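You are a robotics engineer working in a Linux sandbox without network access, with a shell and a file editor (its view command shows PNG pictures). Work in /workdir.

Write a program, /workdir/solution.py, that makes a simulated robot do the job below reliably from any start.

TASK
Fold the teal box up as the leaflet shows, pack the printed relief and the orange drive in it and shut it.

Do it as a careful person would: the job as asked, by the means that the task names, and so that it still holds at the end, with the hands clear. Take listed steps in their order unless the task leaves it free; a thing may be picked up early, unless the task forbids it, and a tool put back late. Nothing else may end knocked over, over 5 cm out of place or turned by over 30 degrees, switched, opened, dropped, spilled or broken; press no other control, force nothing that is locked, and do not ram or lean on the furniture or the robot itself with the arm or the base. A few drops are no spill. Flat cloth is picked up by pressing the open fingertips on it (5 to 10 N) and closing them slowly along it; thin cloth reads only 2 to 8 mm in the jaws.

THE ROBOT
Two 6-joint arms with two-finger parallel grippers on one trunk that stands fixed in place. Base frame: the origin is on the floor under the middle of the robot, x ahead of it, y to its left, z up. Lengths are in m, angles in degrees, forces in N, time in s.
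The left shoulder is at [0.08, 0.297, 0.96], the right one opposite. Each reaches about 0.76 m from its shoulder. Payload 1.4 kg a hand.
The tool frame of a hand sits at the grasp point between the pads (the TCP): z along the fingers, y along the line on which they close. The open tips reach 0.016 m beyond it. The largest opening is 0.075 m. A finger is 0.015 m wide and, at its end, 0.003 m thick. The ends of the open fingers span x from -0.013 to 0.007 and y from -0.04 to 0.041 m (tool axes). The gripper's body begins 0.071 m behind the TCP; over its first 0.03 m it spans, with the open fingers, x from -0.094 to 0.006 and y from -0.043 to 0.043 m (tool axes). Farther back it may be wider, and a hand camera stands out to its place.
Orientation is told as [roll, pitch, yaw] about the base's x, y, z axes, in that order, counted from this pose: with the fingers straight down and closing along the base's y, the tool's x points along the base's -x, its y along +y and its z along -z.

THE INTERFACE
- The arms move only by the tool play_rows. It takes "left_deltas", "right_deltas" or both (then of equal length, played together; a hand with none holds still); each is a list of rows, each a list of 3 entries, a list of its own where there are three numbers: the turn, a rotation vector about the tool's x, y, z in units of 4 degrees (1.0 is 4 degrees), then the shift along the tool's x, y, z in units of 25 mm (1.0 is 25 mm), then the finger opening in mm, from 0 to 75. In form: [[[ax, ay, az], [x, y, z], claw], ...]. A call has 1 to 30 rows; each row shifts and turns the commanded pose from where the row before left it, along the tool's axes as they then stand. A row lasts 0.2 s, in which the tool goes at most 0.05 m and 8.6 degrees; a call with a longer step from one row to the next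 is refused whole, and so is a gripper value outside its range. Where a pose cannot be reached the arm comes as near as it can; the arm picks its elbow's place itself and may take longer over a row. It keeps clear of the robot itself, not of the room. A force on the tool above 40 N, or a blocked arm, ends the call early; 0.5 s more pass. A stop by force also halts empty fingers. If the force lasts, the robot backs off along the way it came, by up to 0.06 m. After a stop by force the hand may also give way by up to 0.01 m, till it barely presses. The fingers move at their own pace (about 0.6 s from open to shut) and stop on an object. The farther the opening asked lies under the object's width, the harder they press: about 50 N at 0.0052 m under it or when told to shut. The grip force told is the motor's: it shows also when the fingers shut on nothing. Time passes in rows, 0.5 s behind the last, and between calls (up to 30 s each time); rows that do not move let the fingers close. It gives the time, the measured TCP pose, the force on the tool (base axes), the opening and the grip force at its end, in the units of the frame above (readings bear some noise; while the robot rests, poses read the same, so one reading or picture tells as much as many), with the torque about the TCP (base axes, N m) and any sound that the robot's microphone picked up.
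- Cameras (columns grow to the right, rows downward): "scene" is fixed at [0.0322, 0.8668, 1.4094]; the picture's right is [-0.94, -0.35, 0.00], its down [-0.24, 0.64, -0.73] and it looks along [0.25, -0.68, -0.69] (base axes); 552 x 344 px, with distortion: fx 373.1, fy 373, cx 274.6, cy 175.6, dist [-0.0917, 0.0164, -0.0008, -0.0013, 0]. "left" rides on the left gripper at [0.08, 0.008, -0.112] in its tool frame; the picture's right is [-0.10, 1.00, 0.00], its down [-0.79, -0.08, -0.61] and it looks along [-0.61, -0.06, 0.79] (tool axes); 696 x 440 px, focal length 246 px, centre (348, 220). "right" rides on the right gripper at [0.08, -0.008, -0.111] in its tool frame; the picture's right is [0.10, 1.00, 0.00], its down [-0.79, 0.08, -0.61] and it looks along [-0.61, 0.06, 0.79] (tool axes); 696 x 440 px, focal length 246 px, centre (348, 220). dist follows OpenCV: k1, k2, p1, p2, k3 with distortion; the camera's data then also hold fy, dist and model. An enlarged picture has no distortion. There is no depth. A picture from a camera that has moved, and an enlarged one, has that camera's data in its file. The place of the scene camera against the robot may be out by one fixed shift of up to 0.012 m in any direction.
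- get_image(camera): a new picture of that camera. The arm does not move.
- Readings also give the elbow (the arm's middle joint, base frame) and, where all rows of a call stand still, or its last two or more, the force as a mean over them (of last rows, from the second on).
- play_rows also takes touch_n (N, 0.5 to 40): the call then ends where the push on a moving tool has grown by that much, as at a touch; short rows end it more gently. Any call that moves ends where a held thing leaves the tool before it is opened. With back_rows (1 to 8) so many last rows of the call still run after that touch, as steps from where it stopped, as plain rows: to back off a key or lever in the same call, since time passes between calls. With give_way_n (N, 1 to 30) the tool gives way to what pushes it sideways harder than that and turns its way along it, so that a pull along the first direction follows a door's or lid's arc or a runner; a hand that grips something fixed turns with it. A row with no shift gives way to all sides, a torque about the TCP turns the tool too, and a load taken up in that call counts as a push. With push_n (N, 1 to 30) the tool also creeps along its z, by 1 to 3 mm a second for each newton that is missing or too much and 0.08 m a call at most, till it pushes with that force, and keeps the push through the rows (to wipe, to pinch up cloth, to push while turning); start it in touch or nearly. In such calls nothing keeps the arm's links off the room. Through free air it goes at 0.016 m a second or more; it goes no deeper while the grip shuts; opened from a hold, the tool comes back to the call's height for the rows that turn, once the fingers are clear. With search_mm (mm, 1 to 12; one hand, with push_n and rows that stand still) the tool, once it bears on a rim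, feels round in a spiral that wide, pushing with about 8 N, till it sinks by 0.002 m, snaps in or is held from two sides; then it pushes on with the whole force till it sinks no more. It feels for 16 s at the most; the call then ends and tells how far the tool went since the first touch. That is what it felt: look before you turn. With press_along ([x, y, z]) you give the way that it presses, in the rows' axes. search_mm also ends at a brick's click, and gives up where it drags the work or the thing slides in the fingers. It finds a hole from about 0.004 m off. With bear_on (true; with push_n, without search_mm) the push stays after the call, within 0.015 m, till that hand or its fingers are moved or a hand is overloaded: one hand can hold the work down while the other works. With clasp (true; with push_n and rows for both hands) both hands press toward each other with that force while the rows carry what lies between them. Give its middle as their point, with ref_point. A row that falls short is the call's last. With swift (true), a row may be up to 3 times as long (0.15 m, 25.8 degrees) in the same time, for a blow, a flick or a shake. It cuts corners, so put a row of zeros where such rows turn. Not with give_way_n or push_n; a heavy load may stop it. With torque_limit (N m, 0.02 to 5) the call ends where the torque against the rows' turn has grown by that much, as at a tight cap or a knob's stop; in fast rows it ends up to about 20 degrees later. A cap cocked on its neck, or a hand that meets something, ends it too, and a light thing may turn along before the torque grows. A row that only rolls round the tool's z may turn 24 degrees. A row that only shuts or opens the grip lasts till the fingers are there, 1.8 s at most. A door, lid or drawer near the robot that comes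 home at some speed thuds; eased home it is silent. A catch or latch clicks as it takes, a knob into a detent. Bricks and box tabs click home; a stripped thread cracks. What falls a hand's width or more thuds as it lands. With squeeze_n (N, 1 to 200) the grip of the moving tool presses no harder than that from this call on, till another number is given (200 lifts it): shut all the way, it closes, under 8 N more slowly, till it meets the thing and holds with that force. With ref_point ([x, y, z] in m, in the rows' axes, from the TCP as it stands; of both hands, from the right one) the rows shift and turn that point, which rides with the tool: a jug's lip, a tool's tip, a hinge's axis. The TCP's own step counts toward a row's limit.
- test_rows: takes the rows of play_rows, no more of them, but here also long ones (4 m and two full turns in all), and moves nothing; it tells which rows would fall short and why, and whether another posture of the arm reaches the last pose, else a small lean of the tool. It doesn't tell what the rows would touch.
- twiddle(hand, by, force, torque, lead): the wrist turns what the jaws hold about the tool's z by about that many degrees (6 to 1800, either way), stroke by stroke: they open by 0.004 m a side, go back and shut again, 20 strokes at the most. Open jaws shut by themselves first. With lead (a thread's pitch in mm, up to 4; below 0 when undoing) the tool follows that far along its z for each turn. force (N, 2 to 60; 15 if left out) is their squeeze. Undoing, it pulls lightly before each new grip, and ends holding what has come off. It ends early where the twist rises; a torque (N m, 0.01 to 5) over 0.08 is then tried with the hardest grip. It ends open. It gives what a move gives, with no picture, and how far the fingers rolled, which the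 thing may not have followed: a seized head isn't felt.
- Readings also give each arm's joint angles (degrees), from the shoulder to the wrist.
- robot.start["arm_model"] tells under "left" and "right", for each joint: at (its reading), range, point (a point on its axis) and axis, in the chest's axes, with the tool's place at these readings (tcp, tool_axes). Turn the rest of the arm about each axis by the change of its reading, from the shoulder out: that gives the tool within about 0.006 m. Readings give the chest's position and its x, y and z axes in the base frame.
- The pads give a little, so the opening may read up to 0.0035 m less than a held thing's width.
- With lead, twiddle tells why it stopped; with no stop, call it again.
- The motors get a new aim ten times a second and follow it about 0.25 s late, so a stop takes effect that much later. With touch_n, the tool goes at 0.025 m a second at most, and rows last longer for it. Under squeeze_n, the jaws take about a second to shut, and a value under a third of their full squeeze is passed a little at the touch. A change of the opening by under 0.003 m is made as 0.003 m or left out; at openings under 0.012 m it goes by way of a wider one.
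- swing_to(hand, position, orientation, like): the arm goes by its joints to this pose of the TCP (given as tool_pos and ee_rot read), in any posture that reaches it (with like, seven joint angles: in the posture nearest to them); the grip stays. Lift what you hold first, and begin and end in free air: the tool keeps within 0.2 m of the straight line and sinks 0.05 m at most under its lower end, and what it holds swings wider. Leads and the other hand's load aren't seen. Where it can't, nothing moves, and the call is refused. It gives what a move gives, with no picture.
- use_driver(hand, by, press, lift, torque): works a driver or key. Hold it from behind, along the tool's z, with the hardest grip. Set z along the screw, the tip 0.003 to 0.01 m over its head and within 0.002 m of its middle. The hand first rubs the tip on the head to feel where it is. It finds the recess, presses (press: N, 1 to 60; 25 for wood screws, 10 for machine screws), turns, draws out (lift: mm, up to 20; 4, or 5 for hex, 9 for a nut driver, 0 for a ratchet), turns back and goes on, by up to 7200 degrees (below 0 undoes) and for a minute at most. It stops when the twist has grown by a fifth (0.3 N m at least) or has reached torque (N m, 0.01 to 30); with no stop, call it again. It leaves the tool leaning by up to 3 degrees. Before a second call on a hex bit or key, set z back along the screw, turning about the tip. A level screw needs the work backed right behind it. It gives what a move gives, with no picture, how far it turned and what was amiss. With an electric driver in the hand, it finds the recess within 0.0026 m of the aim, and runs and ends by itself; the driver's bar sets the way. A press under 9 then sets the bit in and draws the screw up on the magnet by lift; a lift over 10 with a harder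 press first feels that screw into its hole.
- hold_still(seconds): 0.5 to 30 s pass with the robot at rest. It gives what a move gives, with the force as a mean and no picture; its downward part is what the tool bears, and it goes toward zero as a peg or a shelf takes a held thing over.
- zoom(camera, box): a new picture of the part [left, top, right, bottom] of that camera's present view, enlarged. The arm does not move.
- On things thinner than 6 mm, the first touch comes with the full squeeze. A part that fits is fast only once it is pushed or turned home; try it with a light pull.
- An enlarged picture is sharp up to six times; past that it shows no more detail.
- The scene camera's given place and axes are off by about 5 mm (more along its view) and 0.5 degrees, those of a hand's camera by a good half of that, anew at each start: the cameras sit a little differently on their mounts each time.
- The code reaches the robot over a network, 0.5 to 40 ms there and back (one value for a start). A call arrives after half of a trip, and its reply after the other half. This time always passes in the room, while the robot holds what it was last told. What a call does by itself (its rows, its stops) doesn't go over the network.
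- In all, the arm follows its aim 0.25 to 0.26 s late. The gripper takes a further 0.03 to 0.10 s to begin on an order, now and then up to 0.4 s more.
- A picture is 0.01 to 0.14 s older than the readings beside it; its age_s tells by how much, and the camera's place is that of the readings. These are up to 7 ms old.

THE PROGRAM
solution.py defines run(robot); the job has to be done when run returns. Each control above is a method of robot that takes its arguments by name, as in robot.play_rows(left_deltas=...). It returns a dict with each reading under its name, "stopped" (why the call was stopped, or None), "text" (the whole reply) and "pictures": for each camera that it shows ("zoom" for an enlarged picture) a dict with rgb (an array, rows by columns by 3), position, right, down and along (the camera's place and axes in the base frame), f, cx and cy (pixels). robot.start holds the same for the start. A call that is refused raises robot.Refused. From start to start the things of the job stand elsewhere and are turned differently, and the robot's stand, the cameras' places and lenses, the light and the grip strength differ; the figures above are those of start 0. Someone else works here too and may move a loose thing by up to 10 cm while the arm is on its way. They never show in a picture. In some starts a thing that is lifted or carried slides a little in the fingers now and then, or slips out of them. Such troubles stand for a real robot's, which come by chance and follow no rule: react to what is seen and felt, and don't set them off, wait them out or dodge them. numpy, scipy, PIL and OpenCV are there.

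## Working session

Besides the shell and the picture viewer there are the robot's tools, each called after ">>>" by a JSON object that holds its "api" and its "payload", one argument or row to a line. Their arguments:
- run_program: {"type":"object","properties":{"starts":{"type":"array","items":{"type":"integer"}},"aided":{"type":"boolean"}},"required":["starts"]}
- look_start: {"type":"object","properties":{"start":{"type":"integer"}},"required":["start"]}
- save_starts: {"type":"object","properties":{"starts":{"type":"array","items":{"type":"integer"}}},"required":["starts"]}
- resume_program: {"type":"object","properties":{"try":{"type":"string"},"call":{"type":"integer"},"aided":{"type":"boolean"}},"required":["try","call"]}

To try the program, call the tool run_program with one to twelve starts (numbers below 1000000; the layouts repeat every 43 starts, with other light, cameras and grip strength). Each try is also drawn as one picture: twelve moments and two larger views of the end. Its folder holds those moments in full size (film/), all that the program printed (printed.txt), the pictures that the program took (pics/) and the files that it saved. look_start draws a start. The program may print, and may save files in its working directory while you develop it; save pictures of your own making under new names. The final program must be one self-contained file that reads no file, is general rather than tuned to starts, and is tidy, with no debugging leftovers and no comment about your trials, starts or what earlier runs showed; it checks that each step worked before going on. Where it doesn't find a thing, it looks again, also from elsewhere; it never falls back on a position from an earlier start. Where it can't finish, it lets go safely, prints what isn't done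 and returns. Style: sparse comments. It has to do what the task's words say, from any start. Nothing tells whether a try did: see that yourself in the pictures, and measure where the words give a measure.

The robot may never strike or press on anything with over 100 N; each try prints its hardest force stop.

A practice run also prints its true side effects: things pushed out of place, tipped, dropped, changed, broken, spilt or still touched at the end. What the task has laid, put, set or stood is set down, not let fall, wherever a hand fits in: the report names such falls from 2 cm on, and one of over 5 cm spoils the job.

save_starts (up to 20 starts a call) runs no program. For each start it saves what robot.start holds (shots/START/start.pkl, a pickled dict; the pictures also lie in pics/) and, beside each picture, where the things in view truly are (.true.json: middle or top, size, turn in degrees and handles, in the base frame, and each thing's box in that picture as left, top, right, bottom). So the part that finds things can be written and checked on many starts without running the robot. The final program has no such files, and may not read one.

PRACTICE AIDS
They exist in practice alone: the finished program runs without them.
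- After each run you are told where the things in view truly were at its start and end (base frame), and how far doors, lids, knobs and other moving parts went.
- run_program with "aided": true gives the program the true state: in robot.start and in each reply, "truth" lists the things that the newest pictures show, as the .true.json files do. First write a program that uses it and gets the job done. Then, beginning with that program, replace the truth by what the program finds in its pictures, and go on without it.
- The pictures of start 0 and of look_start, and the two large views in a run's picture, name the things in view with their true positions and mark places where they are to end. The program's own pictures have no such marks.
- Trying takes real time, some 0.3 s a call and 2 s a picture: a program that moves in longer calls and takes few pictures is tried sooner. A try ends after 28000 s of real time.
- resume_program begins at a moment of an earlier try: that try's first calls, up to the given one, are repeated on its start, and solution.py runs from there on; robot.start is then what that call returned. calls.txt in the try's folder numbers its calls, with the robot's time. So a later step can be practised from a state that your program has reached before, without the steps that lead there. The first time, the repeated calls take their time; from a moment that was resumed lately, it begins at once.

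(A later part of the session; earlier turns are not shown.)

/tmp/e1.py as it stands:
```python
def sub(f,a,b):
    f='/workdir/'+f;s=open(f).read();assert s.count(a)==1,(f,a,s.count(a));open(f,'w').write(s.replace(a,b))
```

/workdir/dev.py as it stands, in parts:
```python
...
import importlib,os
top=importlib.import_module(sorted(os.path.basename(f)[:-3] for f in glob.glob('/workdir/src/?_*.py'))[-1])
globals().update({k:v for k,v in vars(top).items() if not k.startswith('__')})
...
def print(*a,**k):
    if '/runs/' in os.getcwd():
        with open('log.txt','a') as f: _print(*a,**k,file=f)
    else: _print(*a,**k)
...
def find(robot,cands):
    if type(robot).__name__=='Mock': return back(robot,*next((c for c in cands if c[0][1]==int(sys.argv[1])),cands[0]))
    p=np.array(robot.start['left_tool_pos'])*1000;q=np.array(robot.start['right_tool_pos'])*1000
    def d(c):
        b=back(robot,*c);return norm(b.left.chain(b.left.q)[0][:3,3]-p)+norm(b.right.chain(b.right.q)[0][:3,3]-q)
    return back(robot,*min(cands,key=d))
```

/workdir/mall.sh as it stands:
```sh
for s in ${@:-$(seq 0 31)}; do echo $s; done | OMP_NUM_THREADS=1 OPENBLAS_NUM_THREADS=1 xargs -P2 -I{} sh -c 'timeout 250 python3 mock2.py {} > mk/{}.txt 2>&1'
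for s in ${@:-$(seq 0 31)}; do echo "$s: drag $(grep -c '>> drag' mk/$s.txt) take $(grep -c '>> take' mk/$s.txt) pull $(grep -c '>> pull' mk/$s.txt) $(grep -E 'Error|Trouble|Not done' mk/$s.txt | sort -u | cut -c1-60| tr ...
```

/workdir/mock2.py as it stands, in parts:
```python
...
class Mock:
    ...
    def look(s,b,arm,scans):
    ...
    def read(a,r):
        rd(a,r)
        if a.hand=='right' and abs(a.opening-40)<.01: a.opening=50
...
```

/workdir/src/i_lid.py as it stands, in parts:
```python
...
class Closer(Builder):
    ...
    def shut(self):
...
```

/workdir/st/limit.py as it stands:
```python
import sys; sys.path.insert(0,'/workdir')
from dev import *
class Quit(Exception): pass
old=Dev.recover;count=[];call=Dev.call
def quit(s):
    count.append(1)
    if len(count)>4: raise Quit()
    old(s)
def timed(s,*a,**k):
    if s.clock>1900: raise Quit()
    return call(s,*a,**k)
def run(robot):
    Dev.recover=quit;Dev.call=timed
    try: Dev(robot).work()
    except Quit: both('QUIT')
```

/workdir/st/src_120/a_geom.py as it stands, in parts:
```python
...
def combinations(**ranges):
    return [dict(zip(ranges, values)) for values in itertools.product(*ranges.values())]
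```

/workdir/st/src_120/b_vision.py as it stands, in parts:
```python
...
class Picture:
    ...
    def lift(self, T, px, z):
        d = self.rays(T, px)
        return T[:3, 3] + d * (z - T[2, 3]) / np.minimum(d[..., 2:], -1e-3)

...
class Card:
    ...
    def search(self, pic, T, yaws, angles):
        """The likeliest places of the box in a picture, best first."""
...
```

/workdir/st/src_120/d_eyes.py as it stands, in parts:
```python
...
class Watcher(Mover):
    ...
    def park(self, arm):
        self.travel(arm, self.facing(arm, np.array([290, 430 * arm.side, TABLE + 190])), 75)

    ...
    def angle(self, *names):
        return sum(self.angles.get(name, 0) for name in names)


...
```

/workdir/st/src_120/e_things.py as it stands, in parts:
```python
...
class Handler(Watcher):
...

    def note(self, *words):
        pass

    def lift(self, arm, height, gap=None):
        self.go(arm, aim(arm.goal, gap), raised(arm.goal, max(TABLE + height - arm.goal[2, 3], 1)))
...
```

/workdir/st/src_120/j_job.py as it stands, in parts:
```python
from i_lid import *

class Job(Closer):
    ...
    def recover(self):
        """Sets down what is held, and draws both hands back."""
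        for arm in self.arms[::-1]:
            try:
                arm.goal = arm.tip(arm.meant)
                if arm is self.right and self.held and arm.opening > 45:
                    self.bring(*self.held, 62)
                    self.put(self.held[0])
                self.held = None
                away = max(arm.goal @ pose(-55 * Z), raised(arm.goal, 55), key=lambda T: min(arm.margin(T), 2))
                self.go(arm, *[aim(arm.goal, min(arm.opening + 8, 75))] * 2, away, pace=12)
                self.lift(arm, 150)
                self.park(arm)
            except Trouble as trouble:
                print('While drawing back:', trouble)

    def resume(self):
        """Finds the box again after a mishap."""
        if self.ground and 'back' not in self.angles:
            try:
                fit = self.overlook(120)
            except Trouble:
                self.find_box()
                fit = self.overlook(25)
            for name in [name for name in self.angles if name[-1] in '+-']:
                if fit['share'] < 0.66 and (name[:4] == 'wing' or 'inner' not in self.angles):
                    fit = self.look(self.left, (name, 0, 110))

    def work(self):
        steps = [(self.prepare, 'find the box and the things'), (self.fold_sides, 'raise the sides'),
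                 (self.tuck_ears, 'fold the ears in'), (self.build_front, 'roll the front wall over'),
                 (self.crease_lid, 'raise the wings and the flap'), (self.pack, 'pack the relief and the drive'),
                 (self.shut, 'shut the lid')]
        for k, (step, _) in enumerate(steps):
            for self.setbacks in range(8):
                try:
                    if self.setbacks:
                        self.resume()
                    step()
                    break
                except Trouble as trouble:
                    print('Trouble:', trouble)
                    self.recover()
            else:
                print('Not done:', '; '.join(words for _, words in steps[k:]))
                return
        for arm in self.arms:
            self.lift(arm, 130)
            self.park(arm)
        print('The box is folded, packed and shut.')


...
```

```bash
cd /workdir; cat > /tmp/p.py <<'E'
exec(open('/tmp/e1.py').read())
sub('src/j_job.py','''                    fit = self.look(self.left, (name, 0, 110))
''','''                    fit = self.look(self.left, (name, 0, 110))
            lost = [thing for thing in self.things if thing.pose is None]
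            if lost:
                self.park(self.left)
                self.search(lost)

    def withdraw(self):
        for arm in self.arms:
            self.lift(arm, 130)
            self.park(arm)
''')
sub('src/j_job.py','''(self.shut, 'shut the lid')]''','''(self.shut, 'shut the lid'), (self.withdraw, 'draw the hands back')]''')
sub('src/j_job.py','''        for arm in self.arms:
            self.lift(arm, 130)
            self.park(arm)
        print('The box''','''        print('The box''')
sub('src/j_job.py','except Trouble as trouble:\n                    print(\'Trouble:\'','except (Trouble, np.linalg.LinAlgError) as trouble:\n                    print(\'Trouble:\'')
sub('src/j_job.py','"""Finds the box again after a mishap."""','"""Finds the box and the things again after a mishap."""')
E
python3 /tmp/p.py
cat > build.py <<'E'
import glob,re,sys,ast
parts=[]
for f in sorted(glob.glob('/workdir/src/?_*.py')):
    s=open(f).read()
    s=re.sub(r'\Afrom \w+ import \*\n+','',s)
    s=s.replace('    def note(self, *words):\n        pass\n\n','')
    s=re.sub(r'^ *self\.note\(.*\)\n','',s,flags=re.M)
    parts.append(s.strip('\n'))
out='\n\n\n'.join(parts)+'\n'
assert 'note' not in out and 'import *' not in out
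ast.parse(out)
open(sys.argv[1] if len(sys.argv)>1 else '/workdir/st/final.py','w').write(out)
print(out.count('\n'),'lines; longest',max(map(len,out.split('\n'))))
E
python3 build.py; python3 -c "import pyflakes" ; sed -n '/^def run/,$p' mock2.py | head -5; tail -30 mock2.py
```

```text
1910 lines; longest 153
    def ground(g,views,box):
        sc=Picture(m.start['pictures']['scene']);init(g,[(sc,sc.T)],box);g.edge=min(g.edge,apply(box,np.vstack(CARD.outlines({})))[:,0].min()-5);g.end=min(-350,min(T[k]['centre'][1]*1000-80 for k in('printed relief','orange drive')))
        g.field=np.where(Ground.GRID[...,0]<480,np.maximum(g.field,480-Ground.GRID[...,0]),g.field)
    slide=Dev.slide;ch=Ground.chart;Ground.chart=lambda g,t:t or ch(g,t)
    def sl(s,arm,path,*a): slide(s,arm,path,*a);return path[-1]@inv(path[0])
    rd=Arm.read
    def read(a,r):
        rd(a,r)
        if a.hand=='right' and abs(a.opening-40)<.01: a.opening=50
    Dev.find_box=find_box;Dev.spy=spy;Thing.find=find;Ground.__init__=ground;Dev.slide=sl;Dev.adjust=lambda s,a,v,b:(a.error.__setitem__(3,float(os.environ.get('E3',0))),b)[1];Arm.read=read
    pic=Picture(m.start['pictures']['left']);Dev.picture=lambda s,*a:s.views.append((pic,s.left,s.left.q)) or pic
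if __name__=='__main__':
    m=Mock(int(sys.argv[1]));fake(m);lo={};cm=Arm.command;cl=Dev.call
    def call(s,*a,**k): cur[:]=[s];return cl(s,*a,**k)
    def command(a,T,gap,W):
        try: c=cm(a,T,gap,W)
        except Stopped:
            print('UNREACH',[f.name for f in __import__('traceback').extract_stack()[-6:-1]],T[:3,3],T[:3,2]*10,a.meant,a.joints(T,a.meant)[0]);raise
        if cur:
            s=cur[0];fn=next((f.name for f in __import__('traceback').extract_stack()[::-1] if f.name not in('command','go','travel','resync','<listcomp>')),'')
            def put(k,v): lo[fn+k]=min(lo.get(fn+k,(999,)),(int(v),s.n,a.hand[0],*np.int32(T[:3,3]).tolist()))
            d=apart(s);w=a.chain(c[:6])[1][3:,0].min();mg=min(*(c[:6]-a.limits[0]),*(a.limits[1]-c[:6]));miss=a.joints(T,a.meant)[1]
            if d<25: put(' apart',d)
            if w<229: put(' wrist',w)
            if mg<.5: put(' limit j%d'%np.minimum(c[:6]-a.limits[0],a.limits[1]-c[:6]).argmin(),-miss)
            elif miss>1: put(' miss',-miss)
        return c
    Arm.command=command;Dev.call=call;t0=time.time()
    try: runpy.run_path(sys.argv[2] if len(sys.argv)>2 else 'solution.py')['run'](m)
    finally: print('time %.0f pics %d cpu %.0f'%(m.t,m.pics,time.time()-t0),lo)Traceback (most recent call last):
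  File "<string>", line 1, in <module>
    import pyflakes
ModuleNotFoundError: No module named 'pyflakes'
```

```bash
cd /workdir; cp st/limit.py solution.py; sh mall.sh 3 7 16 26 27 28 29 30 31; cat > solution.py <<'E'
import sys; sys.path.insert(0,'/workdir')
from dev import *
def run(robot):
    b=find(robot,[((120,3),662)])
    flap=[b.angle('flap')]
    b.look(b.right, combinations(back=[87], lid=(93, 88, 81), flap=[87]) + combinations(back=(78, 84, 89), lid=range(45, 79, 3), flap=flap)
                      + combinations(back=range(35, 75, 7), lid=range(35, 70, 7), flap=flap))
    b.shut()
    b.withdraw()
E
sed -n 655,670p runs/120_start3/calls.txt
```

```text
3: drag 2 take 2 pull 1  time 679 pics 39 cpu 14 tuck apart 21 358 r 362 77 853
7: drag 4 take 2 pull 0  time 683 pics 41 cpu 12 tuck apart 21 373 r 362 84 853
16: drag 2 take 2 pull 0  time 645 pics 39 cpu 12 tuck apart 21 344 r 355 101 853
26: drag 1 take 3 pull 0  time 654 pics 38 cpu 12 tuck apart 21 358 r 362 84 853
27: drag 1 take 2 pull 0  time 636 pics 38 cpu 10 tuck apart 21 340 r 362 84 853
28: drag 1 take 4 pull 0  time 672 pics 38 cpu 14 tuck apart 21 371 r 362 84 853
29: drag 1 take 2 pull 0  time 633 pics 38 cpu 11 tuck apart 21 341 r 362 84 853
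30: drag 1 take 2 pull 0  time 636 pics 38 cpu 10 tuck apart 21 341 r 362 84 853
31: drag 1 take 3 pull 0  time 657 pics 38 cpu 13 tuck apart 21 356 r 362 84 853
655 1016.6 s get_image
656 1017.9 s play_rows
657 1021.0 s play_rows
658 1024.2 s play_rows
659 1032.7 s hold_still
660 1035.0 s play_rows
661 1037.9 s play_rows
662 1041.4 s hold_still
663 1042.4 s hold_still
664 1042.4 s get_image
665 1043.7 s play_rows
666 1045.4 s play_rows
667 1046.3 s play_rows
668 1050.5 s play_rows
```

>>> {"api": "resume_program", "payload": {
  "try": "120_start3",
  "call": 662,
  "aided": true
}}

```text
start 3: the program ran to its end; ended at 1089 s after 26 calls; force stops 0; side effects: none; picture: runs/121_start3/film.png
truly, at the start (base frame, m): teal box middle [0.422, -0.04, 0.741], turned -17.0 degrees; printed relief middle [0.638, -0.118, 0.752], turned -108.0 degrees; teal box inside top [0.423, -0.038, 0.743], turned -17.0 degrees; orange drive middle [0.589, -0.315, 0.749], turned -23.0 degrees; teal box lid flap middle [0.513, 0.257, 0.741], turned to 0.0 degrees (shut 90.0, open 0.0); teal box left lid wing middle [0.396, 0.192, 0.741], turned to 0.0 degrees (shut 90.0, open 0.0); teal box lid middle [0.484, 0.162, 0.741], turned to 0.0 degrees (shut 90.0, open 0.0); teal box left back ear middle [0.356, 0.093, 0.741], turned to 0.0 degrees (shut 90.0, open 0.0); teal box right lid wing middle [0.575, 0.138, 0.741], turned to 0.0 degrees (shut 90.0, open 0.0)
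truly, at the end (base frame, m): teal box middle [0.376, 0.129, 0.741], turned -1.0 degrees; printed relief middle [0.34, 0.135, 0.755], turned -91.0 degrees; teal box inside top [0.376, 0.131, 0.743], turned -1.0 degrees; teal box left back ear middle [0.32, 0.214, 0.763], turned to 89.3 degrees (shut 90.0, open 0.0); teal box back wall middle [0.377, 0.217, 0.763], turned to 87.1 degrees (shut 90.0, open 0.0); teal box right back ear middle [0.434, 0.212, 0.763], turned to 89.3 degrees (shut 90.0, open 0.0); teal box left lid wing middle [0.298, 0.135, 0.767], turned to 88.3 degrees (shut 90.0, open 0.0); teal box lid middle [0.376, 0.136, 0.783], turned to 93.8 degrees (shut 90.0, open 0.0); teal box left side middle [0.294, 0.131, 0.763], turned to 89.6 degrees (shut 90.0, open 0.0); teal box right lid wing middle [0.451, 0.132, 0.767], turned to 96.2 degrees (shut 90.0, open 0.0); teal box right side middle [0.457, 0.128, 0.763], turned to 89.6 degrees (shut 90.0, open 0.0); teal box lid flap middle [0.374, 0.054, 0.765], turned to 85.7 degrees (shut 90.0, open 0.0); teal box right front ear middle [0.428, 0.045, 0.763], turned to 89.5 degrees (shut 90.0, open 0.0)
truly, parts that move: teal box lid flap turns from 90 (shut) to 0 (open) degrees: 0 at the start, 0 to 107.8 on the way, 85.7 at the end; teal box left lid wing turns from 90 (shut) to 0 (open) degrees: 0 at the start, 0 to 149.4 on the way, 88.3 at the end; teal box lid turns from 90 (shut) to 0 (open) degrees: 0 at the start, -1.5 to 93.8 on the way, 93.8 at the end; teal box left back ear turns from 90 (shut) to 0 (open) degrees: 0 at the start, -28.2 to 158.2 on the way, 89.3 at the end; teal box right lid wing turns from 90 (shut) to 0 (open) degrees: 0 at the start, 0 to 163.4 on the way, 96.2 at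 the end; teal box inner wall turns from 90 (shut) to 0 (open) degrees: 0 at the start, -0.5 to 107.8 on the way, 84.9 at the end; teal box wall top turns from 90 (shut) to 0 (open) degrees: -0 at the start, -0.1 to 133.5 on the way, 94.1 at the end; teal box front wall turns from 90 (shut) to 0 (open) degrees: -0 at the start, -0.1 to 91.2 on the way, 89.3 at the end
```

```bash
cd /workdir; sed -i 's/len(count)>4/len(count)>8/; s/s.clock>1900/s.clock>2400/' st/limit.py; cp st/limit.py solution.py; cp -r src st/src_122
```

```text
(no output)
```

>>> {"api": "run_program", "payload": {
  "starts": [26,27,28,29,30,31,50,59,64,67,61,63],
  "aided": true
}}

```text
start 26: the program ran to its end; ended at 1139 s after 703 calls; force stops 0; side effects: none; picture: runs/122_start26/film.png
truly, at the start (base frame, m): teal box middle [0.438, 0.189, 0.741], turned -11.0 degrees; printed relief middle [0.408, -0.118, 0.752], turned 48.0 degrees; teal box inside top [0.438, 0.19, 0.743], turned -11.0 degrees; orange drive middle [0.6, -0.124, 0.749], turned -16.0 degrees; teal box left front ear middle [0.317, 0.099, 0.741], turned to -0.0 degrees (shut 90.0, open 0.0); teal box left side middle [0.337, 0.208, 0.741], turned to 0.0 degrees (shut 90.0, open 0.0); teal box front wall middle [0.418, 0.082, 0.741], turned to -0.0 degrees (shut 90.0, open 0.0); teal box wall top middle [0.414, 0.058, 0.741], turned to 0.0 degrees (shut 90.0, open 0.0); teal box inner wall middle [0.409, 0.034, 0.741], turned to 0.0 degrees (shut 90.0, open 0.0); teal box left back ear middle [0.357, 0.313, 0.741], turned to 0.0 degrees (shut 90.0, open 0.0); teal box right front ear middle [0.519, 0.061, 0.741], turned to -0.0 degrees (shut 90.0, open 0.0); teal box back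 wall middle [0.458, 0.295, 0.741], turned to -0.0 degrees (shut 90.0, open 0.0); teal box right side middle [0.539, 0.17, 0.741], turned to 0.0 degrees (shut 90.0, open 0.0); teal box right back ear middle [0.559, 0.275, 0.741], turned to 0.0 degrees (shut 90.0, open 0.0); teal box left lid wing middle [0.386, 0.416, 0.741], turned to 0.0 degrees (shut 90.0, open 0.0); teal box lid middle [0.477, 0.396, 0.741], turned to 0.0 degrees (shut 90.0, open 0.0)
truly, at the end (base frame, m): teal box middle [0.392, 0.127, 0.741], turned 0.0 degrees; printed relief middle [0.424, 0.13, 0.755], turned 91.0 degrees; teal box inside top [0.392, 0.129, 0.743], turned 0.0 degrees; orange drive middle [0.361, 0.126, 0.752], turned 90.0 degrees; teal box left back ear middle [0.335, 0.21, 0.763], turned to 89.3 degrees (shut 90.0, open 0.0); teal box back wall middle [0.392, 0.215, 0.763], turned to 87.1 degrees (shut 90.0, open 0.0); teal box right back ear middle [0.449, 0.21, 0.763], turned to 89.3 degrees (shut 90.0, open 0.0); teal box left lid wing middle [0.316, 0.131, 0.767], turned to 92.7 degrees (shut 90.0, open 0.0); teal box lid middle [0.392, 0.134, 0.783], turned to 93.8 degrees (shut 90.0, open 0.0); teal box left side middle [0.31, 0.127, 0.763], turned to 89.6 degrees (shut 90.0, open 0.0); teal box right lid wing middle [0.467, 0.131, 0.767], turned to 96.4 degrees (shut 90.0, open 0.0); teal box right side middle [0.474, 0.127, 0.763], turned to 89.6 degrees (shut 90.0, open 0.0); teal box wall top middle [0.392, 0.043, 0.784], turned to 93.9 degrees (shut 90.0, open 0.0); teal box left front ear middle [0.338, 0.043, 0.763], turned to 89.5 degrees (shut 90.0, open 0.0); teal box lid flap middle [0.392, 0.051, 0.765], turned to 85.2 degrees (shut 90.0, open 0.0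); teal box inner wall middle [0.392, 0.047, 0.763], turned to 85.5 degrees (shut 90.0, open 0.0)
truly, parts that move: teal box left front ear turns from 90 (shut) to 0 (open) degrees: -0 at the start, -24.8 to 149.5 on the way, 89.5 at the end; teal box left side turns from 90 (shut) to 0 (open) degrees: 0 at the start, 0 to 146.6 on the way, 89.6 at the end; teal box front wall turns from 90 (shut) to 0 (open) degrees: -0 at the start, -0.2 to 94.1 on the way, 89.4 at the end; teal box wall top turns from 90 (shut) to 0 (open) degrees: 0 at the start, 0 to 141.5 on the way, 93.9 at the end; teal box inner wall turns from 90 (shut) to 0 (open) degrees: 0 at the start, -0.5 to 109.5 on the way, 85.5 at the end; teal box left back ear turns from 90 (shut) to 0 (open) degrees: 0 at the start, -24.9 to 158.5 on the way, 89.3 at the end; teal box right front ear turns from 90 (shut) to 0 (open) degrees: -0 at the start, -28.4 to 145.5 on the way, 89.5 at the end; teal box back wall turns from 90 (shut) to 0 (open) degrees: -0 at the start, -0.4 to 90.6 on the way, 87.1 at the end
The box is folded, packed and shut.

start 27: the program ran to its end; ended at 1274 s after 795 calls; force stops 0; side effects: none; picture: runs/122_start27/film.png
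truly, at the start (base frame, m): teal box middle [0.441, 0.176, 0.741], turned -27.0 degrees; printed relief middle [0.406, -0.178, 0.752], turned -94.0 degrees; teal box inside top [0.442, 0.178, 0.743], turned -27.0 degrees; orange drive middle [0.532, -0.125, 0.749], turned -140.0 degrees; teal box left lid wing middle [0.454, 0.41, 0.741], turned to 0.0 degrees (shut 90.0, open 0.0); teal box left back ear middle [0.397, 0.319, 0.741], turned to 0.0 degrees (shut 90.0, open 0.0); teal box left side middle [0.349, 0.223, 0.741], turned to 0.0 degrees (shut 90.0, open 0.0); teal box lid middle [0.536, 0.365, 0.741], turned to 0.0 degrees (shut 90.0, open 0.0); teal box back wall middle [0.49, 0.273, 0.741], turned to -0.0 degrees (shut 90.0, open 0.0); teal box lid flap middle [0.58, 0.453, 0.741], turned to 0.0 degrees (shut 90.0, open 0.0); teal box left front ear middle [0.299, 0.124, 0.741], turned to -0.0 degrees (shut 90.0, open 0.0)
truly, at the end (base frame, m): teal box middle [0.404, 0.148, 0.741], turned -11.0 degrees; printed relief middle [0.436, 0.148, 0.755], turned -100.0 degrees; teal box inside top [0.404, 0.15, 0.743], turned -11.0 degrees; orange drive middle [0.369, 0.157, 0.752], turned -101.0 degrees; teal box left back ear middle [0.363, 0.241, 0.763], turned to 89.3 degrees (shut 90.0, open 0.0); teal box back wall middle [0.42, 0.235, 0.763], turned to 87.1 degrees (shut 90.0, open 0.0); teal box left lid wing middle [0.329, 0.167, 0.767], turned to 90.7 degrees (shut 90.0, open 0.0); teal box left side middle [0.323, 0.164, 0.763], turned to 89.6 degrees (shut 90.0, open 0.0); teal box right back ear middle [0.476, 0.22, 0.763], turned to 89.3 degrees (shut 90.0, open 0.0); teal box lid middle [0.405, 0.155, 0.783], turned to 93.6 degrees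 (shut 90.0, open 0.0); teal box right lid wing middle [0.478, 0.139, 0.767], turned to 96.1 degrees (shut 90.0, open 0.0); teal box left front ear middle [0.334, 0.077, 0.763], turned to 89.5 degrees (shut 90.0, open 0.0); teal box right side middle [0.484, 0.133, 0.763], turned to 89.6 degrees (shut 90.0, open 0.0); teal box wall top middle [0.388, 0.066, 0.784], turned to 94.0 degrees (shut 90.0, open 0.0); teal box lid flap middle [0.39, 0.075, 0.765], turned to 85.9 degrees (shut 90.0, open 0.0); teal box inner wall middle [0.389, 0.07, 0.763], turned to 85.0 degrees (shut 90.0, open 0.0)
truly, parts that move: teal box left lid wing turns from 90 (shut) to 0 (open) degrees: 0 at the start, -0.1 to 153.1 on the way, 90.7 at the end; teal box left back ear turns from 90 (shut) to 0 (open) degrees: 0 at the start, -7.3 to 155.5 on the way, 89.3 at the end; teal box left side turns from 90 (shut) to 0 (open) degrees: 0 at the start, 0 to 139.1 on the way, 89.6 at the end; teal box lid turns from 90 (shut) to 0 (open) degrees: 0 at the start, -0.5 to 93.6 on the way, 93.6 at the end; teal box back wall turns from 90 (shut) to 0 (open) degrees: -0 at the start, -1 to 90.6 on the way, 87.1 at the end; teal box lid flap turns from 90 (shut) to 0 (open) degrees: 0 at the start, 0 to 103.5 on the way, 85.9 at the end; teal box left front ear turns from 90 (shut) to 0 (open) degrees: -0 at the start, -7.3 to 148.3 on the way, 89.5 at the end; teal box front wall turns from 90 (shut) to 0 (open) degrees: -0 at the start, -0.2 to 92.4 on the way, 89.3 at the end
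Trouble: the box has slid away
Trouble: a move was cut short: stopped in row 7 (left hand): the arm was blocked (hand on something
The box is folded, packed and shut.

start 28: the program ran to its end; ended at 1129 s after 692 calls; force stops 0; side effects: none; picture: runs/122_start28/film.png
truly, at the start (base frame, m): teal box middle [0.321, 0.196, 0.741], turned -1.0 degrees; printed relief middle [0.505, -0.111, 0.752], turned -97.0 degrees; teal box inside top [0.321, 0.198, 0.743], turned -1.0 degrees; orange drive middle [0.392, -0.052, 0.749], turned -122.0 degrees; teal box back wall middle [0.322, 0.304, 0.741], turned to -0.0 degrees (shut 90.0, open 0.0); teal box inner wall middle [0.32, 0.038, 0.741], turned to 0.0 degrees (shut 90.0, open 0.0); teal box wall top middle [0.32, 0.063, 0.741], turned to 0.0 degrees (shut 90.0, open 0.0); teal box right back ear middle [0.425, 0.303, 0.741], turned to 0.0 degrees (shut 90.0, open 0.0); teal box left back ear middle [0.219, 0.305, 0.741], turned to 0.0 degrees (shut 90.0, open 0.0); teal box right side middle [0.424, 0.195, 0.741], turned to 0.0 degrees (shut 90.0, open 0.0); teal box left side middle [0.218, 0.197, 0.741], turned to 0.0 degrees (shut 90.0, open 0.0); teal box front wall middle [0.32, 0.088, 0.741], turned to -0.0 degrees (shut 90.0, open 0.0); teal box left front ear middle [0.217, 0.087, 0.741], turned to -0.0 degrees (shut 90.0, open 0.0); teal box lid middle [0.323, 0.407, 0.741], turned to 0.0 degrees (shut 90.0, open 0.0); teal box right lid wing middle [0.417, 0.409, 0.741], turned to 0.0 degrees (shut 90.0, open 0.0); teal box left lid wing middle [0.23, 0.411, 0.741], turned to 0.0 degrees (shut 90.0, open 0.0)
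truly, at the end (base frame, m): teal box middle [0.378, 0.132, 0.741], turned -6.0 degrees; printed relief middle [0.344, 0.146, 0.755], turned -95.0 degrees; teal box inside top [0.379, 0.133, 0.743], turned -6.0 degrees; orange drive middle [0.411, 0.14, 0.752], turned -95.0 degrees; teal box left back ear middle [0.33, 0.221, 0.763], turned to 89.6 degrees (shut 90.0, open 0.0); teal box back wall middle [0.388, 0.219, 0.763], turned to 87.1 degrees (shut 90.0, open 0.0); teal box right back ear middle [0.445, 0.208, 0.763], turned to 89.4 degrees (shut 90.0, open 0.0); teal box left lid wing middle [0.303, 0.144, 0.768], turned to 92.2 degrees (shut 90.0, open 0.0); teal box left side middle [0.297, 0.141, 0.763], turned to 89.1 degrees (shut 90.0, open 0.0); teal box lid middle [0.379, 0.139, 0.784], turned to 92.9 degrees (shut 90.0, open 0.0); teal box right lid wing middle [0.454, 0.128, 0.768], turned to 94.3 degrees (shut 90.0, open 0.0); teal box right side middle [0.46, 0.123, 0.763], turned to 89.1 degrees (shut 90.0, open 0.0); teal box left front ear middle [0.315, 0.055, 0.763], turned to 89.5 degrees (shut 90.0, open 0.0); teal box wall top middle [0.369, 0.049, 0.785], turned to 85.8 degrees (shut 90.0, open 0.0); teal box lid flap middle [0.37, 0.056, 0.767], turned to 84.9 degrees (shut 90.0, open 0.0); teal box inner wall middle [0.37, 0.052, 0.764], turned to 94.8 degrees (shut 90.0, open 0.0)
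truly, parts that move: teal box back wall turns from 90 (shut) to 0 (open) degrees: -0 at the start, -0.9 to 90.6 on the way, 87.1 at the end; teal box inner wall turns from 90 (shut) to 0 (open) degrees: 0 at the start, -0.1 to 107.5 on the way, 94.8 at the end; teal box wall top turns from 90 (shut) to 0 (open) degrees: 0 at the start, -0.1 to 136.8 on the way, 85.8 at the end; teal box right back ear turns from 90 (shut) to 0 (open) degrees: 0 at the start, -14.5 to 155.2 on the way, 89.4 at the end; teal box left back ear turns from 90 (shut) to 0 (open) degrees: 0 at the start, -27.1 to 161.9 on the way, 89.6 at the end; teal box right side turns from 90 (shut) to 0 (open) degrees: 0 at the start, 0 to 142.9 on the way, 89.1 at the end; teal box left side turns from 90 (shut) to 0 (open) degrees: 0 at the start, 0 to 147.6 on the way, 89.1 at the end; teal box front wall turns from 90 (shut) to 0 (open) degrees: -0 at the start, -0.1 to 91.4 on the way, 89.4 at the end
The box is folded, packed and shut.

start 29: the program ran to its end; ended at 1126 s after 691 calls; force stops 0; side effects: none; picture: runs/122_start29/film.png
truly, at the start (base frame, m): teal box middle [0.439, 0.098, 0.741], turned 10.0 degrees; printed relief middle [0.344, -0.226, 0.752], turned -15.0 degrees; teal box inside top [0.438, 0.1, 0.743], turned 10.0 degrees; orange drive middle [0.579, -0.236, 0.749], turned -55.0 degrees; teal box left back ear middle [0.318, 0.186, 0.741], turned to 0.0 degrees (shut 90.0, open 0.0); teal box back wall middle [0.419, 0.205, 0.741], turned to -0.0 degrees (shut 90.0, open 0.0); teal box left side middle [0.337, 0.08, 0.741], turned to 0.0 degrees (shut 90.0, open 0.0); teal box left lid wing middle [0.309, 0.293, 0.741], turned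 to 0.0 degrees (shut 90.0, open 0.0); teal box lid middle [0.401, 0.306, 0.741], turned to 0.0 degrees (shut 90.0, open 0.0); teal box right back ear middle [0.521, 0.222, 0.741], turned to 0.0 degrees (shut 90.0, open 0.0); teal box right side middle [0.54, 0.116, 0.741], turned to 0.0 degrees (shut 90.0, open 0.0); teal box left front ear middle [0.357, -0.028, 0.741], turned to -0.0 degrees (shut 90.0, open 0.0); teal box front wall middle [0.458, -0.008, 0.741], turned to -0.0 degrees (shut 90.0, open 0.0); teal box right lid wing middle [0.493, 0.326, 0.741], turned to 0.0 degrees (shut 90.0, open 0.0); teal box wall top middle [0.462, -0.033, 0.741], turned to 0.0 degrees (shut 90.0, open 0.0); teal box lid flap middle [0.384, 0.403, 0.741], turned to 0.0 degrees (shut 90.0, open 0.0)
truly, at the end (base frame, m): teal box middle [0.382, 0.144, 0.741], turned 5.0 degrees; printed relief middle [0.35, 0.145, 0.755], turned 95.0 degrees; teal box inside top [0.382, 0.145, 0.743], turned 5.0 degrees; orange drive middle [0.414, 0.149, 0.752], turned 95.0 degrees; teal box back wall middle [0.374, 0.231, 0.763], turned to 87.1 degrees (shut 90.0, open 0.0); teal box left back ear middle [0.318, 0.222, 0.763], turned to 89.3 degrees (shut 90.0, open 0.0); teal box right back ear middle [0.432, 0.232, 0.763], turned to 89.3 degrees (shut 90.0, open 0.0); teal box lid middle [0.381, 0.151, 0.784], turned to 93.4 degrees (shut 90.0, open 0.0); teal box left lid wing middle [0.305, 0.142, 0.767], turned to 93.2 degrees (shut 90.0, open 0.0); teal box left side middle [0.3, 0.137, 0.763], turned to 89.6 degrees (shut 90.0, open 0.0); teal box right lid wing middle [0.456, 0.154, 0.767], turned to 95.9 degrees (shut 90.0, open 0.0); teal box right side middle [0.463, 0.15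, 0.763], turned to 89.6 degrees (shut 90.0, open 0.0); teal box wall top middle [0.389, 0.06, 0.784], turned to 93.8 degrees (shut 90.0, open 0.0); teal box lid flap middle [0.388, 0.068, 0.766], turned to 85.0 degrees (shut 90.0, open 0.0); teal box inner wall middle [0.388, 0.064, 0.763], turned to 86.3 degrees (shut 90.0, open 0.0); teal box left front ear middle [0.334, 0.056, 0.763], turned to 89.5 degrees (shut 90.0, open 0.0)
truly, parts that move: teal box left back ear turns from 90 (shut) to 0 (open) degrees: 0 at the start, -27.1 to 155.8 on the way, 89.3 at the end; teal box back wall turns from 90 (shut) to 0 (open) degrees: -0 at the start, -0.4 to 90.6 on the way, 87.1 at the end; teal box left side turns from 90 (shut) to 0 (open) degrees: 0 at the start, 0 to 147.4 on the way, 89.6 at the end; teal box left lid wing turns from 90 (shut) to 0 (open) degrees: 0 at the start, 0 to 158 on the way, 93.2 at the end; teal box lid turns from 90 (shut) to 0 (open) degrees: 0 at the start, -0.8 to 93.4 on the way, 93.4 at the end; teal box right back ear turns from 90 (shut) to 0 (open) degrees: 0 at the start, -27.1 to 155.8 on the way, 89.3 at the end; teal box right side turns from 90 (shut) to 0 (open) degrees: 0 at the start, 0 to 147.6 on the way, 89.6 at the end; teal box left front ear turns from 90 (shut) to 0 (open) degrees: -0 at the start, -27.1 to 151.4 on the way, 89.5 at the end
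The box is folded, packed and shut.

start 30: the program ran to its end; ended at 1130 s after 706 calls; force stops 0; side effects: none; picture: runs/122_start30/film.png
truly, at the start (base frame, m): teal box middle [0.46, 0.065, 0.741], turned -7.0 degrees; printed relief middle [0.402, -0.216, 0.752], turned 104.0 degrees; teal box inside top [0.46, 0.067, 0.743], turned -7.0 degrees; orange drive middle [0.54, -0.227, 0.749], turned 104.0 degrees; teal box left side middle [0.357, 0.078, 0.741], turned to 0.0 degrees (shut 90.0, open 0.0); teal box left front ear middle [0.343, -0.031, 0.741], turned to -0.0 degrees (shut 90.0, open 0.0); teal box left back ear middle [0.372, 0.185, 0.741], turned to 0.0 degrees (shut 90.0, open 0.0); teal box front wall middle [0.446, -0.042, 0.741], turned to -0.0 degrees (shut 90.0, open 0.0); teal box back wall middle [0.474, 0.172, 0.741], turned to -0.0 degrees (shut 90.0, open 0.0); teal box wall top middle [0.442, -0.067, 0.741], turned to 0.0 degrees (shut 90.0, open 0.0); teal box left lid wing middle [0.395, 0.29, 0.741], turned to 0.0 degrees (shut 90.0, open 0.0); teal box inner wall middle [0.439, -0.091, 0.741], turned to 0.0 degrees (shut 90.0, open 0.0); teal box lid middle [0.487, 0.275, 0.741], turned to 0.0 degrees (shut 90.0, open 0.0); teal box right side middle [0.562, 0.052, 0.741], turned to 0.0 degrees (shut 90.0, open 0.0); teal box right front ear middle [0.548, -0.058, 0.741], turned to -0.0 degrees (shut 90.0, open 0.0); teal box right back ear middle [0.576, 0.159, 0.741], turned to 0.0 degrees (shut 90.0, open 0.0)
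truly, at the end (base frame, m): teal box middle [0.381, 0.129, 0.741], turned 1.0 degrees; printed relief middle [0.41, 0.135, 0.755], turned 91.0 degrees; teal box inside top [0.381, 0.131, 0.743], turned 1.0 degrees; orange drive middle [0.344, 0.136, 0.752], turned -88.0 degrees; teal box left back ear middle [0.321, 0.211, 0.763], turned to 89.3 degrees (shut 90.0, open 0.0); teal box back wall middle [0.378, 0.217, 0.763], turned to 87.1 degrees (shut 90.0, open 0.0); teal box right back ear middle [0.436, 0.214, 0.763], turned to 89.3 degrees (shut 90.0, open 0.0); teal box lid middle [0.38, 0.136, 0.783], turned to 93.8 degrees (shut 90.0, open 0.0); teal box left lid wing middle [0.304, 0.132, 0.767], turned to 92.0 degrees (shut 90.0, open 0.0); teal box left side middle [0.299, 0.127, 0.763], turned to 89.7 degrees (shut 90.0, open 0.0); teal box right lid wing middle [0.456, 0.136, 0.767], turned to 95.2 degrees (shut 90.0, open 0.0); teal box right side middle [0.462, 0.131, 0.763], turned to 89.7 degrees (shut 90.0, open 0.0); teal box wall top middle [0.383, 0.046, 0.784], turned to 94.3 degrees (shut 90.0, open 0.0); teal box lid flap middle [0.383, 0.054, 0.765], turned to 85.7 degrees (shut 90.0, open 0.0); teal box left front ear middle [0.328, 0.044, 0.763], turned to 89.5 degrees (shut 90.0, open 0.0); teal box inner wall middle [0.383, 0.049, 0.763], turned to 84.8 degrees (shut 90.0, open 0.0)
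truly, parts that move: teal box left side turns from 90 (shut) to 0 (open) degrees: 0 at the start, 0 to 149.3 on the way, 89.7 at the end; teal box left front ear turns from 90 (shut) to 0 (open) degrees: -0 at the start, -31.4 to 143.9 on the way, 89.5 at the end; teal box left back ear turns from 90 (shut) to 0 (open) degrees: 0 at the start, -32 to 156.2 on the way, 89.3 at the end; teal box front wall turns from 90 (shut) to 0 (open) degrees: -0 at the start, -0.2 to 90.8 on the way, 89.4 at the end; teal box back wall turns from 90 (shut) to 0 (open) degrees: -0 at the start, -0.8 to 90.6 on the way, 87.1 at the end; teal box wall top turns from 90 (shut) to 0 (open) degrees: 0 at the start, -0.1 to 133.2 on the way, 94.3 at the end; teal box left lid wing turns from 90 (shut) to 0 (open) degrees: 0 at the start, 0 to 155.7 on the way, 92 at the end; teal box inner wall turns from 90 (shut) to 0 (open) degrees: 0 at the start, -1.4 to 108.2 on the way, 84.8 at the end
The box is folded, packed and shut.

start 31: the program ran to its end; ended at 1166 s after 720 calls; force stops 0; side effects: none; picture: runs/122_start31/film.png
truly, at the start (base frame, m): teal box middle [0.399, 0.151, 0.741], turned -5.0 degrees; printed relief middle [0.294, -0.24, 0.752], turned -32.0 degrees; teal box inside top [0.399, 0.153, 0.743], turned -5.0 degrees; orange drive middle [0.418, -0.16, 0.749], turned 93.0 degrees; teal box left side middle [0.296, 0.161, 0.741], turned to 0.0 degrees (shut 90.0, open 0.0); teal box left front ear middle [0.286, 0.051, 0.741], turned to -0.0 degrees (shut 90.0, open 0.0); teal box front wall middle [0.389, 0.043, 0.741], turned to -0.0 degrees (shut 90.0, open 0.0); teal box wall top middle [0.386, 0.019, 0.741], turned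 to 0.0 degrees (shut 90.0, open 0.0); teal box inner wall middle [0.384, -0.006, 0.741], turned to 0.0 degrees (shut 90.0, open 0.0); teal box left back ear middle [0.307, 0.268, 0.741], turned to 0.0 degrees (shut 90.0, open 0.0); teal box back wall middle [0.409, 0.259, 0.741], turned to -0.0 degrees (shut 90.0, open 0.0); teal box right side middle [0.502, 0.141, 0.741], turned to 0.0 degrees (shut 90.0, open 0.0); teal box right front ear middle [0.491, 0.032, 0.741], turned to -0.0 degrees (shut 90.0, open 0.0); teal box right back ear middle [0.512, 0.249, 0.741], turned to 0.0 degrees (shut 90.0, open 0.0); teal box left lid wing middle [0.326, 0.373, 0.741], turned to 0.0 degrees (shut 90.0, open 0.0); teal box lid middle [0.419, 0.361, 0.741], turned to 0.0 degrees (shut 90.0, open 0.0)
truly, at the end (base frame, m): teal box middle [0.396, 0.124, 0.741], turned 0.0 degrees; printed relief middle [0.428, 0.128, 0.755], turned 90.0 degrees; teal box inside top [0.396, 0.126, 0.743], turned 0.0 degrees; orange drive middle [0.362, 0.129, 0.752], turned 90.0 degrees; teal box left back ear middle [0.339, 0.208, 0.763], turned to 89.3 degrees (shut 90.0, open 0.0); teal box back wall middle [0.397, 0.212, 0.763], turned to 87.1 degrees (shut 90.0, open 0.0); teal box right back ear middle [0.454, 0.208, 0.763], turned to 89.3 degrees (shut 90.0, open 0.0); teal box left lid wing middle [0.319, 0.129, 0.768], turned to 89.5 degrees (shut 90.0, open 0.0); teal box lid middle [0.396, 0.131, 0.784], turned to 93.2 degrees (shut 90.0, open 0.0); teal box left side middle [0.315, 0.124, 0.763], turned to 89.5 degrees (shut 90.0, open 0.0); teal box right lid wing middle [0.472, 0.128, 0.768], turned to 95.4 degrees (shut 90.0, open 0.0); teal box right side middle [0.478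, 0.124, 0.763], turned to 89.5 degrees (shut 90.0, open 0.0); teal box left front ear middle [0.342, 0.041, 0.763], turned to 89.5 degrees (shut 90.0, open 0.0); teal box wall top middle [0.396, 0.041, 0.784], turned to 93.0 degrees (shut 90.0, open 0.0); teal box lid flap middle [0.396, 0.049, 0.767], turned to 85.5 degrees (shut 90.0, open 0.0); teal box inner wall middle [0.396, 0.044, 0.763], turned to 86.8 degrees (shut 90.0, open 0.0)
truly, parts that move: teal box left side turns from 90 (shut) to 0 (open) degrees: 0 at the start, 0 to 140.7 on the way, 89.5 at the end; teal box left front ear turns from 90 (shut) to 0 (open) degrees: -0 at the start, -9.6 to 149.8 on the way, 89.5 at the end; teal box front wall turns from 90 (shut) to 0 (open) degrees: -0 at the start, -1.9 to 90.9 on the way, 89.4 at the end; teal box wall top turns from 90 (shut) to 0 (open) degrees: 0 at the start, 0 to 141.1 on the way, 93 at the end; teal box inner wall turns from 90 (shut) to 0 (open) degrees: 0 at the start, -5.4 to 107.6 on the way, 86.8 at the end; teal box left back ear turns from 90 (shut) to 0 (open) degrees: 0 at the start, -9.9 to 156.4 on the way, 89.3 at the end; teal box back wall turns from 90 (shut) to 0 (open) degrees: -0 at the start, -1.8 to 90.6 on the way, 87.1 at the end; teal box right side turns from 90 (shut) to 0 (open) degrees: 0 at the start, 0 to 143.1 on the way, 89.5 at the end
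The box is folded, packed and shut.

start 50: the program ran to its end; ended at 1229 s after 759 calls; force stops 1, the hardest at 40 N; side effects: none; picture: runs/122_start50/film.png
truly, at the start (base frame, m): teal box middle [0.464, 0.326, 0.741], turned 161.0 degrees; printed relief middle [0.418, -0.136, 0.752], turned -170.0 degrees; teal box inside top [0.464, 0.325, 0.743], turned 161.0 degrees; orange drive middle [0.6, -0.067, 0.749], turned 35.0 degrees; teal box right front ear middle [0.402, 0.464, 0.741], turned to -0.0 degrees (shut 90.0, open 0.0); teal box right side middle [0.366, 0.359, 0.741], turned to 0.0 degrees (shut 90.0, open 0.0); teal box inner wall middle [0.515, 0.476, 0.741], turned to 0.0 degrees (shut 90.0, open 0.0); teal box wall top middle [0.507, 0.452, 0.741], turned to 0.0 degrees (shut 90.0, open 0.0); teal box front wall middle [0.499, 0.429, 0.741], turned to -0.0 degrees (shut 90.0, open 0.0); teal box right back ear middle [0.332, 0.257, 0.741], turned to 0.0 degrees (shut 90.0, open 0.0); teal box left front ear middle [0.597, 0.398, 0.741], turned to -0.0 degrees (shut 90.0, open 0.0)
truly, at the end (base frame, m): teal box middle [0.385, 0.152, 0.741], turned 2.0 degrees; printed relief middle [0.415, 0.156, 0.755], turned -88.0 degrees; teal box inside top [0.385, 0.153, 0.743], turned 2.0 degrees; orange drive middle [0.349, 0.153, 0.752], turned 91.0 degrees; teal box left back ear middle [0.325, 0.233, 0.763], turned to 89.3 degrees (shut 90.0, open 0.0); teal box back wall middle [0.382, 0.239, 0.763], turned to 87.1 degrees (shut 90.0, open 0.0); teal box right back ear middle [0.439, 0.237, 0.763], turned to 89.3 degrees (shut 90.0, open 0.0); teal box lid middle [0.385, 0.159, 0.784], turned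 to 93.1 degrees (shut 90.0, open 0.0); teal box left lid wing middle [0.308, 0.154, 0.768], turned to 90.5 degrees (shut 90.0, open 0.0); teal box left side middle [0.303, 0.149, 0.763], turned to 89.2 degrees (shut 90.0, open 0.0); teal box right lid wing middle [0.46, 0.158, 0.768], turned to 95.2 degrees (shut 90.0, open 0.0); teal box right side middle [0.466, 0.154, 0.763], turned to 89.8 degrees (shut 90.0, open 0.0); teal box wall top middle [0.387, 0.068, 0.784], turned to 91.0 degrees (shut 90.0, open 0.0); teal box lid flap middle [0.387, 0.076, 0.767], turned to 84.8 degrees (shut 90.0, open 0.0); teal box left front ear middle [0.333, 0.067, 0.763], turned to 89.5 degrees (shut 90.0, open 0.0); teal box inner wall middle [0.387, 0.071, 0.763], turned to 89.6 degrees (shut 90.0, open 0.0)
truly, parts that move: teal box right front ear turns from 90 (shut) to 0 (open) degrees: -0 at the start, -32.1 to 145 on the way, 89.5 at the end; teal box right side turns from 90 (shut) to 0 (open) degrees: 0 at the start, 0 to 149.5 on the way, 89.8 at the end; teal box inner wall turns from 90 (shut) to 0 (open) degrees: 0 at the start, -1.5 to 108.7 on the way, 89.6 at the end; teal box wall top turns from 90 (shut) to 0 (open) degrees: 0 at the start, 0 to 143.9 on the way, 91 at the end; teal box front wall turns from 90 (shut) to 0 (open) degrees: -0 at the start, -0.5 to 91.2 on the way, 89.4 at the end; teal box right back ear turns from 90 (shut) to 0 (open) degrees: 0 at the start, -32.7 to 154.2 on the way, 89.3 at the end; teal box left front ear turns from 90 (shut) to 0 (open) degrees: -0 at the start, -28.9 to 161.1 on the way, 89.5 at the end; teal box right lid wing turns from 90 (shut) to 0 (open) degrees: 0 at the start, 0 to 161.6 on the way, 95.2 at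 the end
Trouble: a move was cut short: stopped in row 9 (left hand): the force on the tool passed its limit
The box is folded, packed and shut.

start 59: the program ran to its end; ended at 1308 s after 822 calls; force stops 0; side effects: none; picture: runs/122_start59/film.png
truly, at the start (base frame, m): teal box middle [0.327, 0.151, 0.741], turned -6.0 degrees; printed relief middle [0.245, -0.175, 0.752], turned 93.0 degrees; teal box inside top [0.327, 0.152, 0.743], turned -6.0 degrees; orange drive middle [0.416, -0.299, 0.749], turned -59.0 degrees; teal box left front ear middle [0.213, 0.051, 0.741], turned to -0.0 degrees (shut 90.0, open 0.0); teal box left side middle [0.224, 0.161, 0.741], turned to 0.0 degrees (shut 90.0, open 0.0); teal box front wall middle [0.316, 0.043, 0.741], turned to -0.0 degrees (shut 90.0, open 0.0); teal box wall top middle [0.313, 0.018, 0.741], turned to 0.0 degrees (shut 90.0, open 0.0); teal box inner wall middle [0.311, -0.006, 0.741], turned to 0.0 degrees (shut 90.0, open 0.0); teal box right front ear middle [0.418, 0.03, 0.741], turned to -0.0 degrees (shut 90.0, open 0.0); teal box left back ear middle [0.235, 0.268, 0.741], turned to 0.0 degrees (shut 90.0, open 0.0); teal box right side middle [0.429, 0.14, 0.741], turned to 0.0 degrees (shut 90.0, open 0.0); teal box back wall middle [0.338, 0.258, 0.741], turned to -0.0 degrees (shut 90.0, open 0.0); teal box right back ear middle [0.44, 0.247, 0.741], turned to 0.0 degrees (shut 90.0, open 0.0); leaflet middle [0.585, 0.092, 0.873], turned -93.0 degrees; teal box left lid wing middle [0.256, 0.373, 0.741], turned to 0.0 degrees (shut 90.0, open 0.0)
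truly, at the end (base frame, m): teal box middle [0.373, 0.142, 0.741], turned 2.0 degrees; printed relief middle [0.406, 0.15, 0.755], turned 92.0 degrees; teal box inside top [0.373, 0.144, 0.743], turned 2.0 degrees; orange drive middle [0.343, 0.14, 0.752], turned 91.0 degrees; teal box left back ear middle [0.313, 0.224, 0.763], turned to 89.3 degrees (shut 90.0, open 0.0); teal box back wall middle [0.37, 0.23, 0.763], turned to 87.1 degrees (shut 90.0, open 0.0); teal box right back ear middle [0.428, 0.227, 0.763], turned to 89.3 degrees (shut 90.0, open 0.0); teal box lid middle [0.373, 0.15, 0.784], turned to 93.0 degrees (shut 90.0, open 0.0); teal box left lid wing middle [0.296, 0.145, 0.768], turned to 92.2 degrees (shut 90.0, open 0.0); teal box left side middle [0.291, 0.14, 0.763], turned to 89.4 degrees (shut 90.0, open 0.0); teal box right lid wing middle [0.448, 0.149, 0.768], turned to 96.5 degrees (shut 90.0, open 0.0); teal box right side middle [0.454, 0.145, 0.763], turned to 89.4 degrees (shut 90.0, open 0.0); teal box lid flap middle [0.375, 0.067, 0.767], turned to 86.2 degrees (shut 90.0, open 0.0); teal box wall top middle [0.375, 0.059, 0.784], turned to 92.2 degrees (shut 90.0, open 0.0); teal box left front ear middle [0.32, 0.058, 0.763], turned to 89.5 degrees (shut 90.0, open 0.0); teal box inner wall middle [0.375, 0.063, 0.763], turned to 87.0 degrees (shut 90.0, open 0.0)
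truly, parts that move: teal box left front ear turns from 90 (shut) to 0 (open) degrees: -0 at the start, -21.5 to 150 on the way, 89.5 at the end; teal box left side turns from 90 (shut) to 0 (open) degrees: 0 at the start, 0 to 145.7 on the way, 89.4 at the end; teal box front wall turns from 90 (shut) to 0 (open) degrees: -0 at the start, -0.2 to 92.7 on the way, 89.3 at the end; teal box wall top turns from 90 (shut) to 0 (open) degrees: 0 at the start, 0 to 141.2 on the way, 92.2 at the end; teal box inner wall turns from 90 (shut) to 0 (open) degrees: 0 at the start, -1.4 to 109.1 on the way, 87 at the end; teal box right front ear turns from 90 (shut) to 0 (open) degrees: -0 at the start, -2.8 to 141.3 on the way, 89.5 at the end; teal box left back ear turns from 90 (shut) to 0 (open) degrees: 0 at the start, -21.9 to 158.8 on the way, 89.3 at the end; teal box right side turns from 90 (shut) to 0 (open) degrees: 0 at the start, 0 to 135.7 on the way, 89.4 at the end
Trouble: the box has slid away
Trouble: a move was cut short: stopped in row 5 (right hand): the held thing left the tool; the com
The box is folded, packed and shut.

start 64: the program ran to its end; ended at 1336 s after 871 calls; force stops 0; side effects: none; picture: runs/122_start64/film.png
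truly, at the start (base frame, m): teal box middle [0.471, 0.231, 0.741], turned -19.0 degrees; printed relief middle [0.433, -0.122, 0.752], turned 103.0 degrees; teal box inside top [0.472, 0.233, 0.743], turned -19.0 degrees; orange drive middle [0.342, 0.006, 0.749], turned 94.0 degrees; teal box left side middle [0.374, 0.265, 0.741], turned to 0.0 degrees (shut 90.0, open 0.0); teal box left front ear middle [0.338, 0.16, 0.741], turned to -0.0 degrees (shut 90.0, open 0.0); teal box left back ear middle [0.409, 0.366, 0.741], turned to 0.0 degrees (shut 90.0, open 0.0); teal box front wall middle [0.436, 0.129, 0.741], turned to -0.0 degrees (shut 90.0, open 0.0); teal box wall top middle [0.428, 0.105, 0.741], turned to -0.0 degrees (shut 90.0, open 0.0); teal box back wall middle [0.506, 0.334, 0.741], turned to -0.0 degrees (shut 90.0, open 0.0); teal box inner wall middle [0.42, 0.082, 0.741], turned to 0.0 degrees (shut 90.0, open 0.0); teal box left lid wing middle [0.452, 0.464, 0.741], turned to 0.0 degrees (shut 90.0, open 0.0); teal box right side middle [0.569, 0.198, 0.741], turned to 0.0 degrees (shut 90.0, open 0.0); teal box lid middle [0.54, 0.431, 0.741], turned to 0.0 degrees (shut 90.0, open 0.0); teal box right front ear middle [0.533, 0.093, 0.741], turned to -0.0 degrees (shut 90.0, open 0.0); teal box right back ear middle [0.603, 0.299, 0.741], turned to 0.0 degrees (shut 90.0, open 0.0)
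truly, at the end (base frame, m): teal box middle [0.388, 0.134, 0.741], turned 1.0 degrees; printed relief middle [0.352, 0.138, 0.755], turned 90.0 degrees; teal box inside top [0.388, 0.136, 0.743], turned 1.0 degrees; orange drive middle [0.422, 0.139, 0.752], turned 91.0 degrees; teal box left back ear middle [0.33, 0.217, 0.763], turned to 89.3 degrees (shut 90.0, open 0.0); teal box back wall middle [0.388, 0.222, 0.763], turned to 87.1 degrees (shut 90.0, open 0.0); teal box right back ear middle [0.445, 0.218, 0.763], turned to 89.3 degrees (shut 90.0, open 0.0); teal box lid middle [0.388, 0.141, 0.784], turned to 93.2 degrees (shut 90.0, open 0.0); teal box left lid wing middle [0.312, 0.138, 0.767], turned to 91.4 degrees (shut 90.0, open 0.0); teal box left side middle [0.307, 0.133, 0.763], turned to 89.8 degrees (shut 90.0, open 0.0); teal box right lid wing middle [0.464, 0.139, 0.768], turned to 95.3 degrees (shut 90.0, open 0.0); teal box right side middle [0.47, 0.135, 0.763], turned to 90.0 degrees (shut 90.0, open 0.0); teal box wall top middle [0.389, 0.05, 0.784], turned to 94.7 degrees (shut 90.0, open 0.0); teal box lid flap middle [0.389, 0.058, 0.766], turned to 84.6 degrees (shut 90.0, open 0.0); teal box left front ear middle [0.335, 0.05, 0.763], turned to 89.5 degrees (shut 90.0, open 0.0); teal box inner wall middle [0.389, 0.054, 0.763], turned to 85.9 degrees (shut 90.0, open 0.0)
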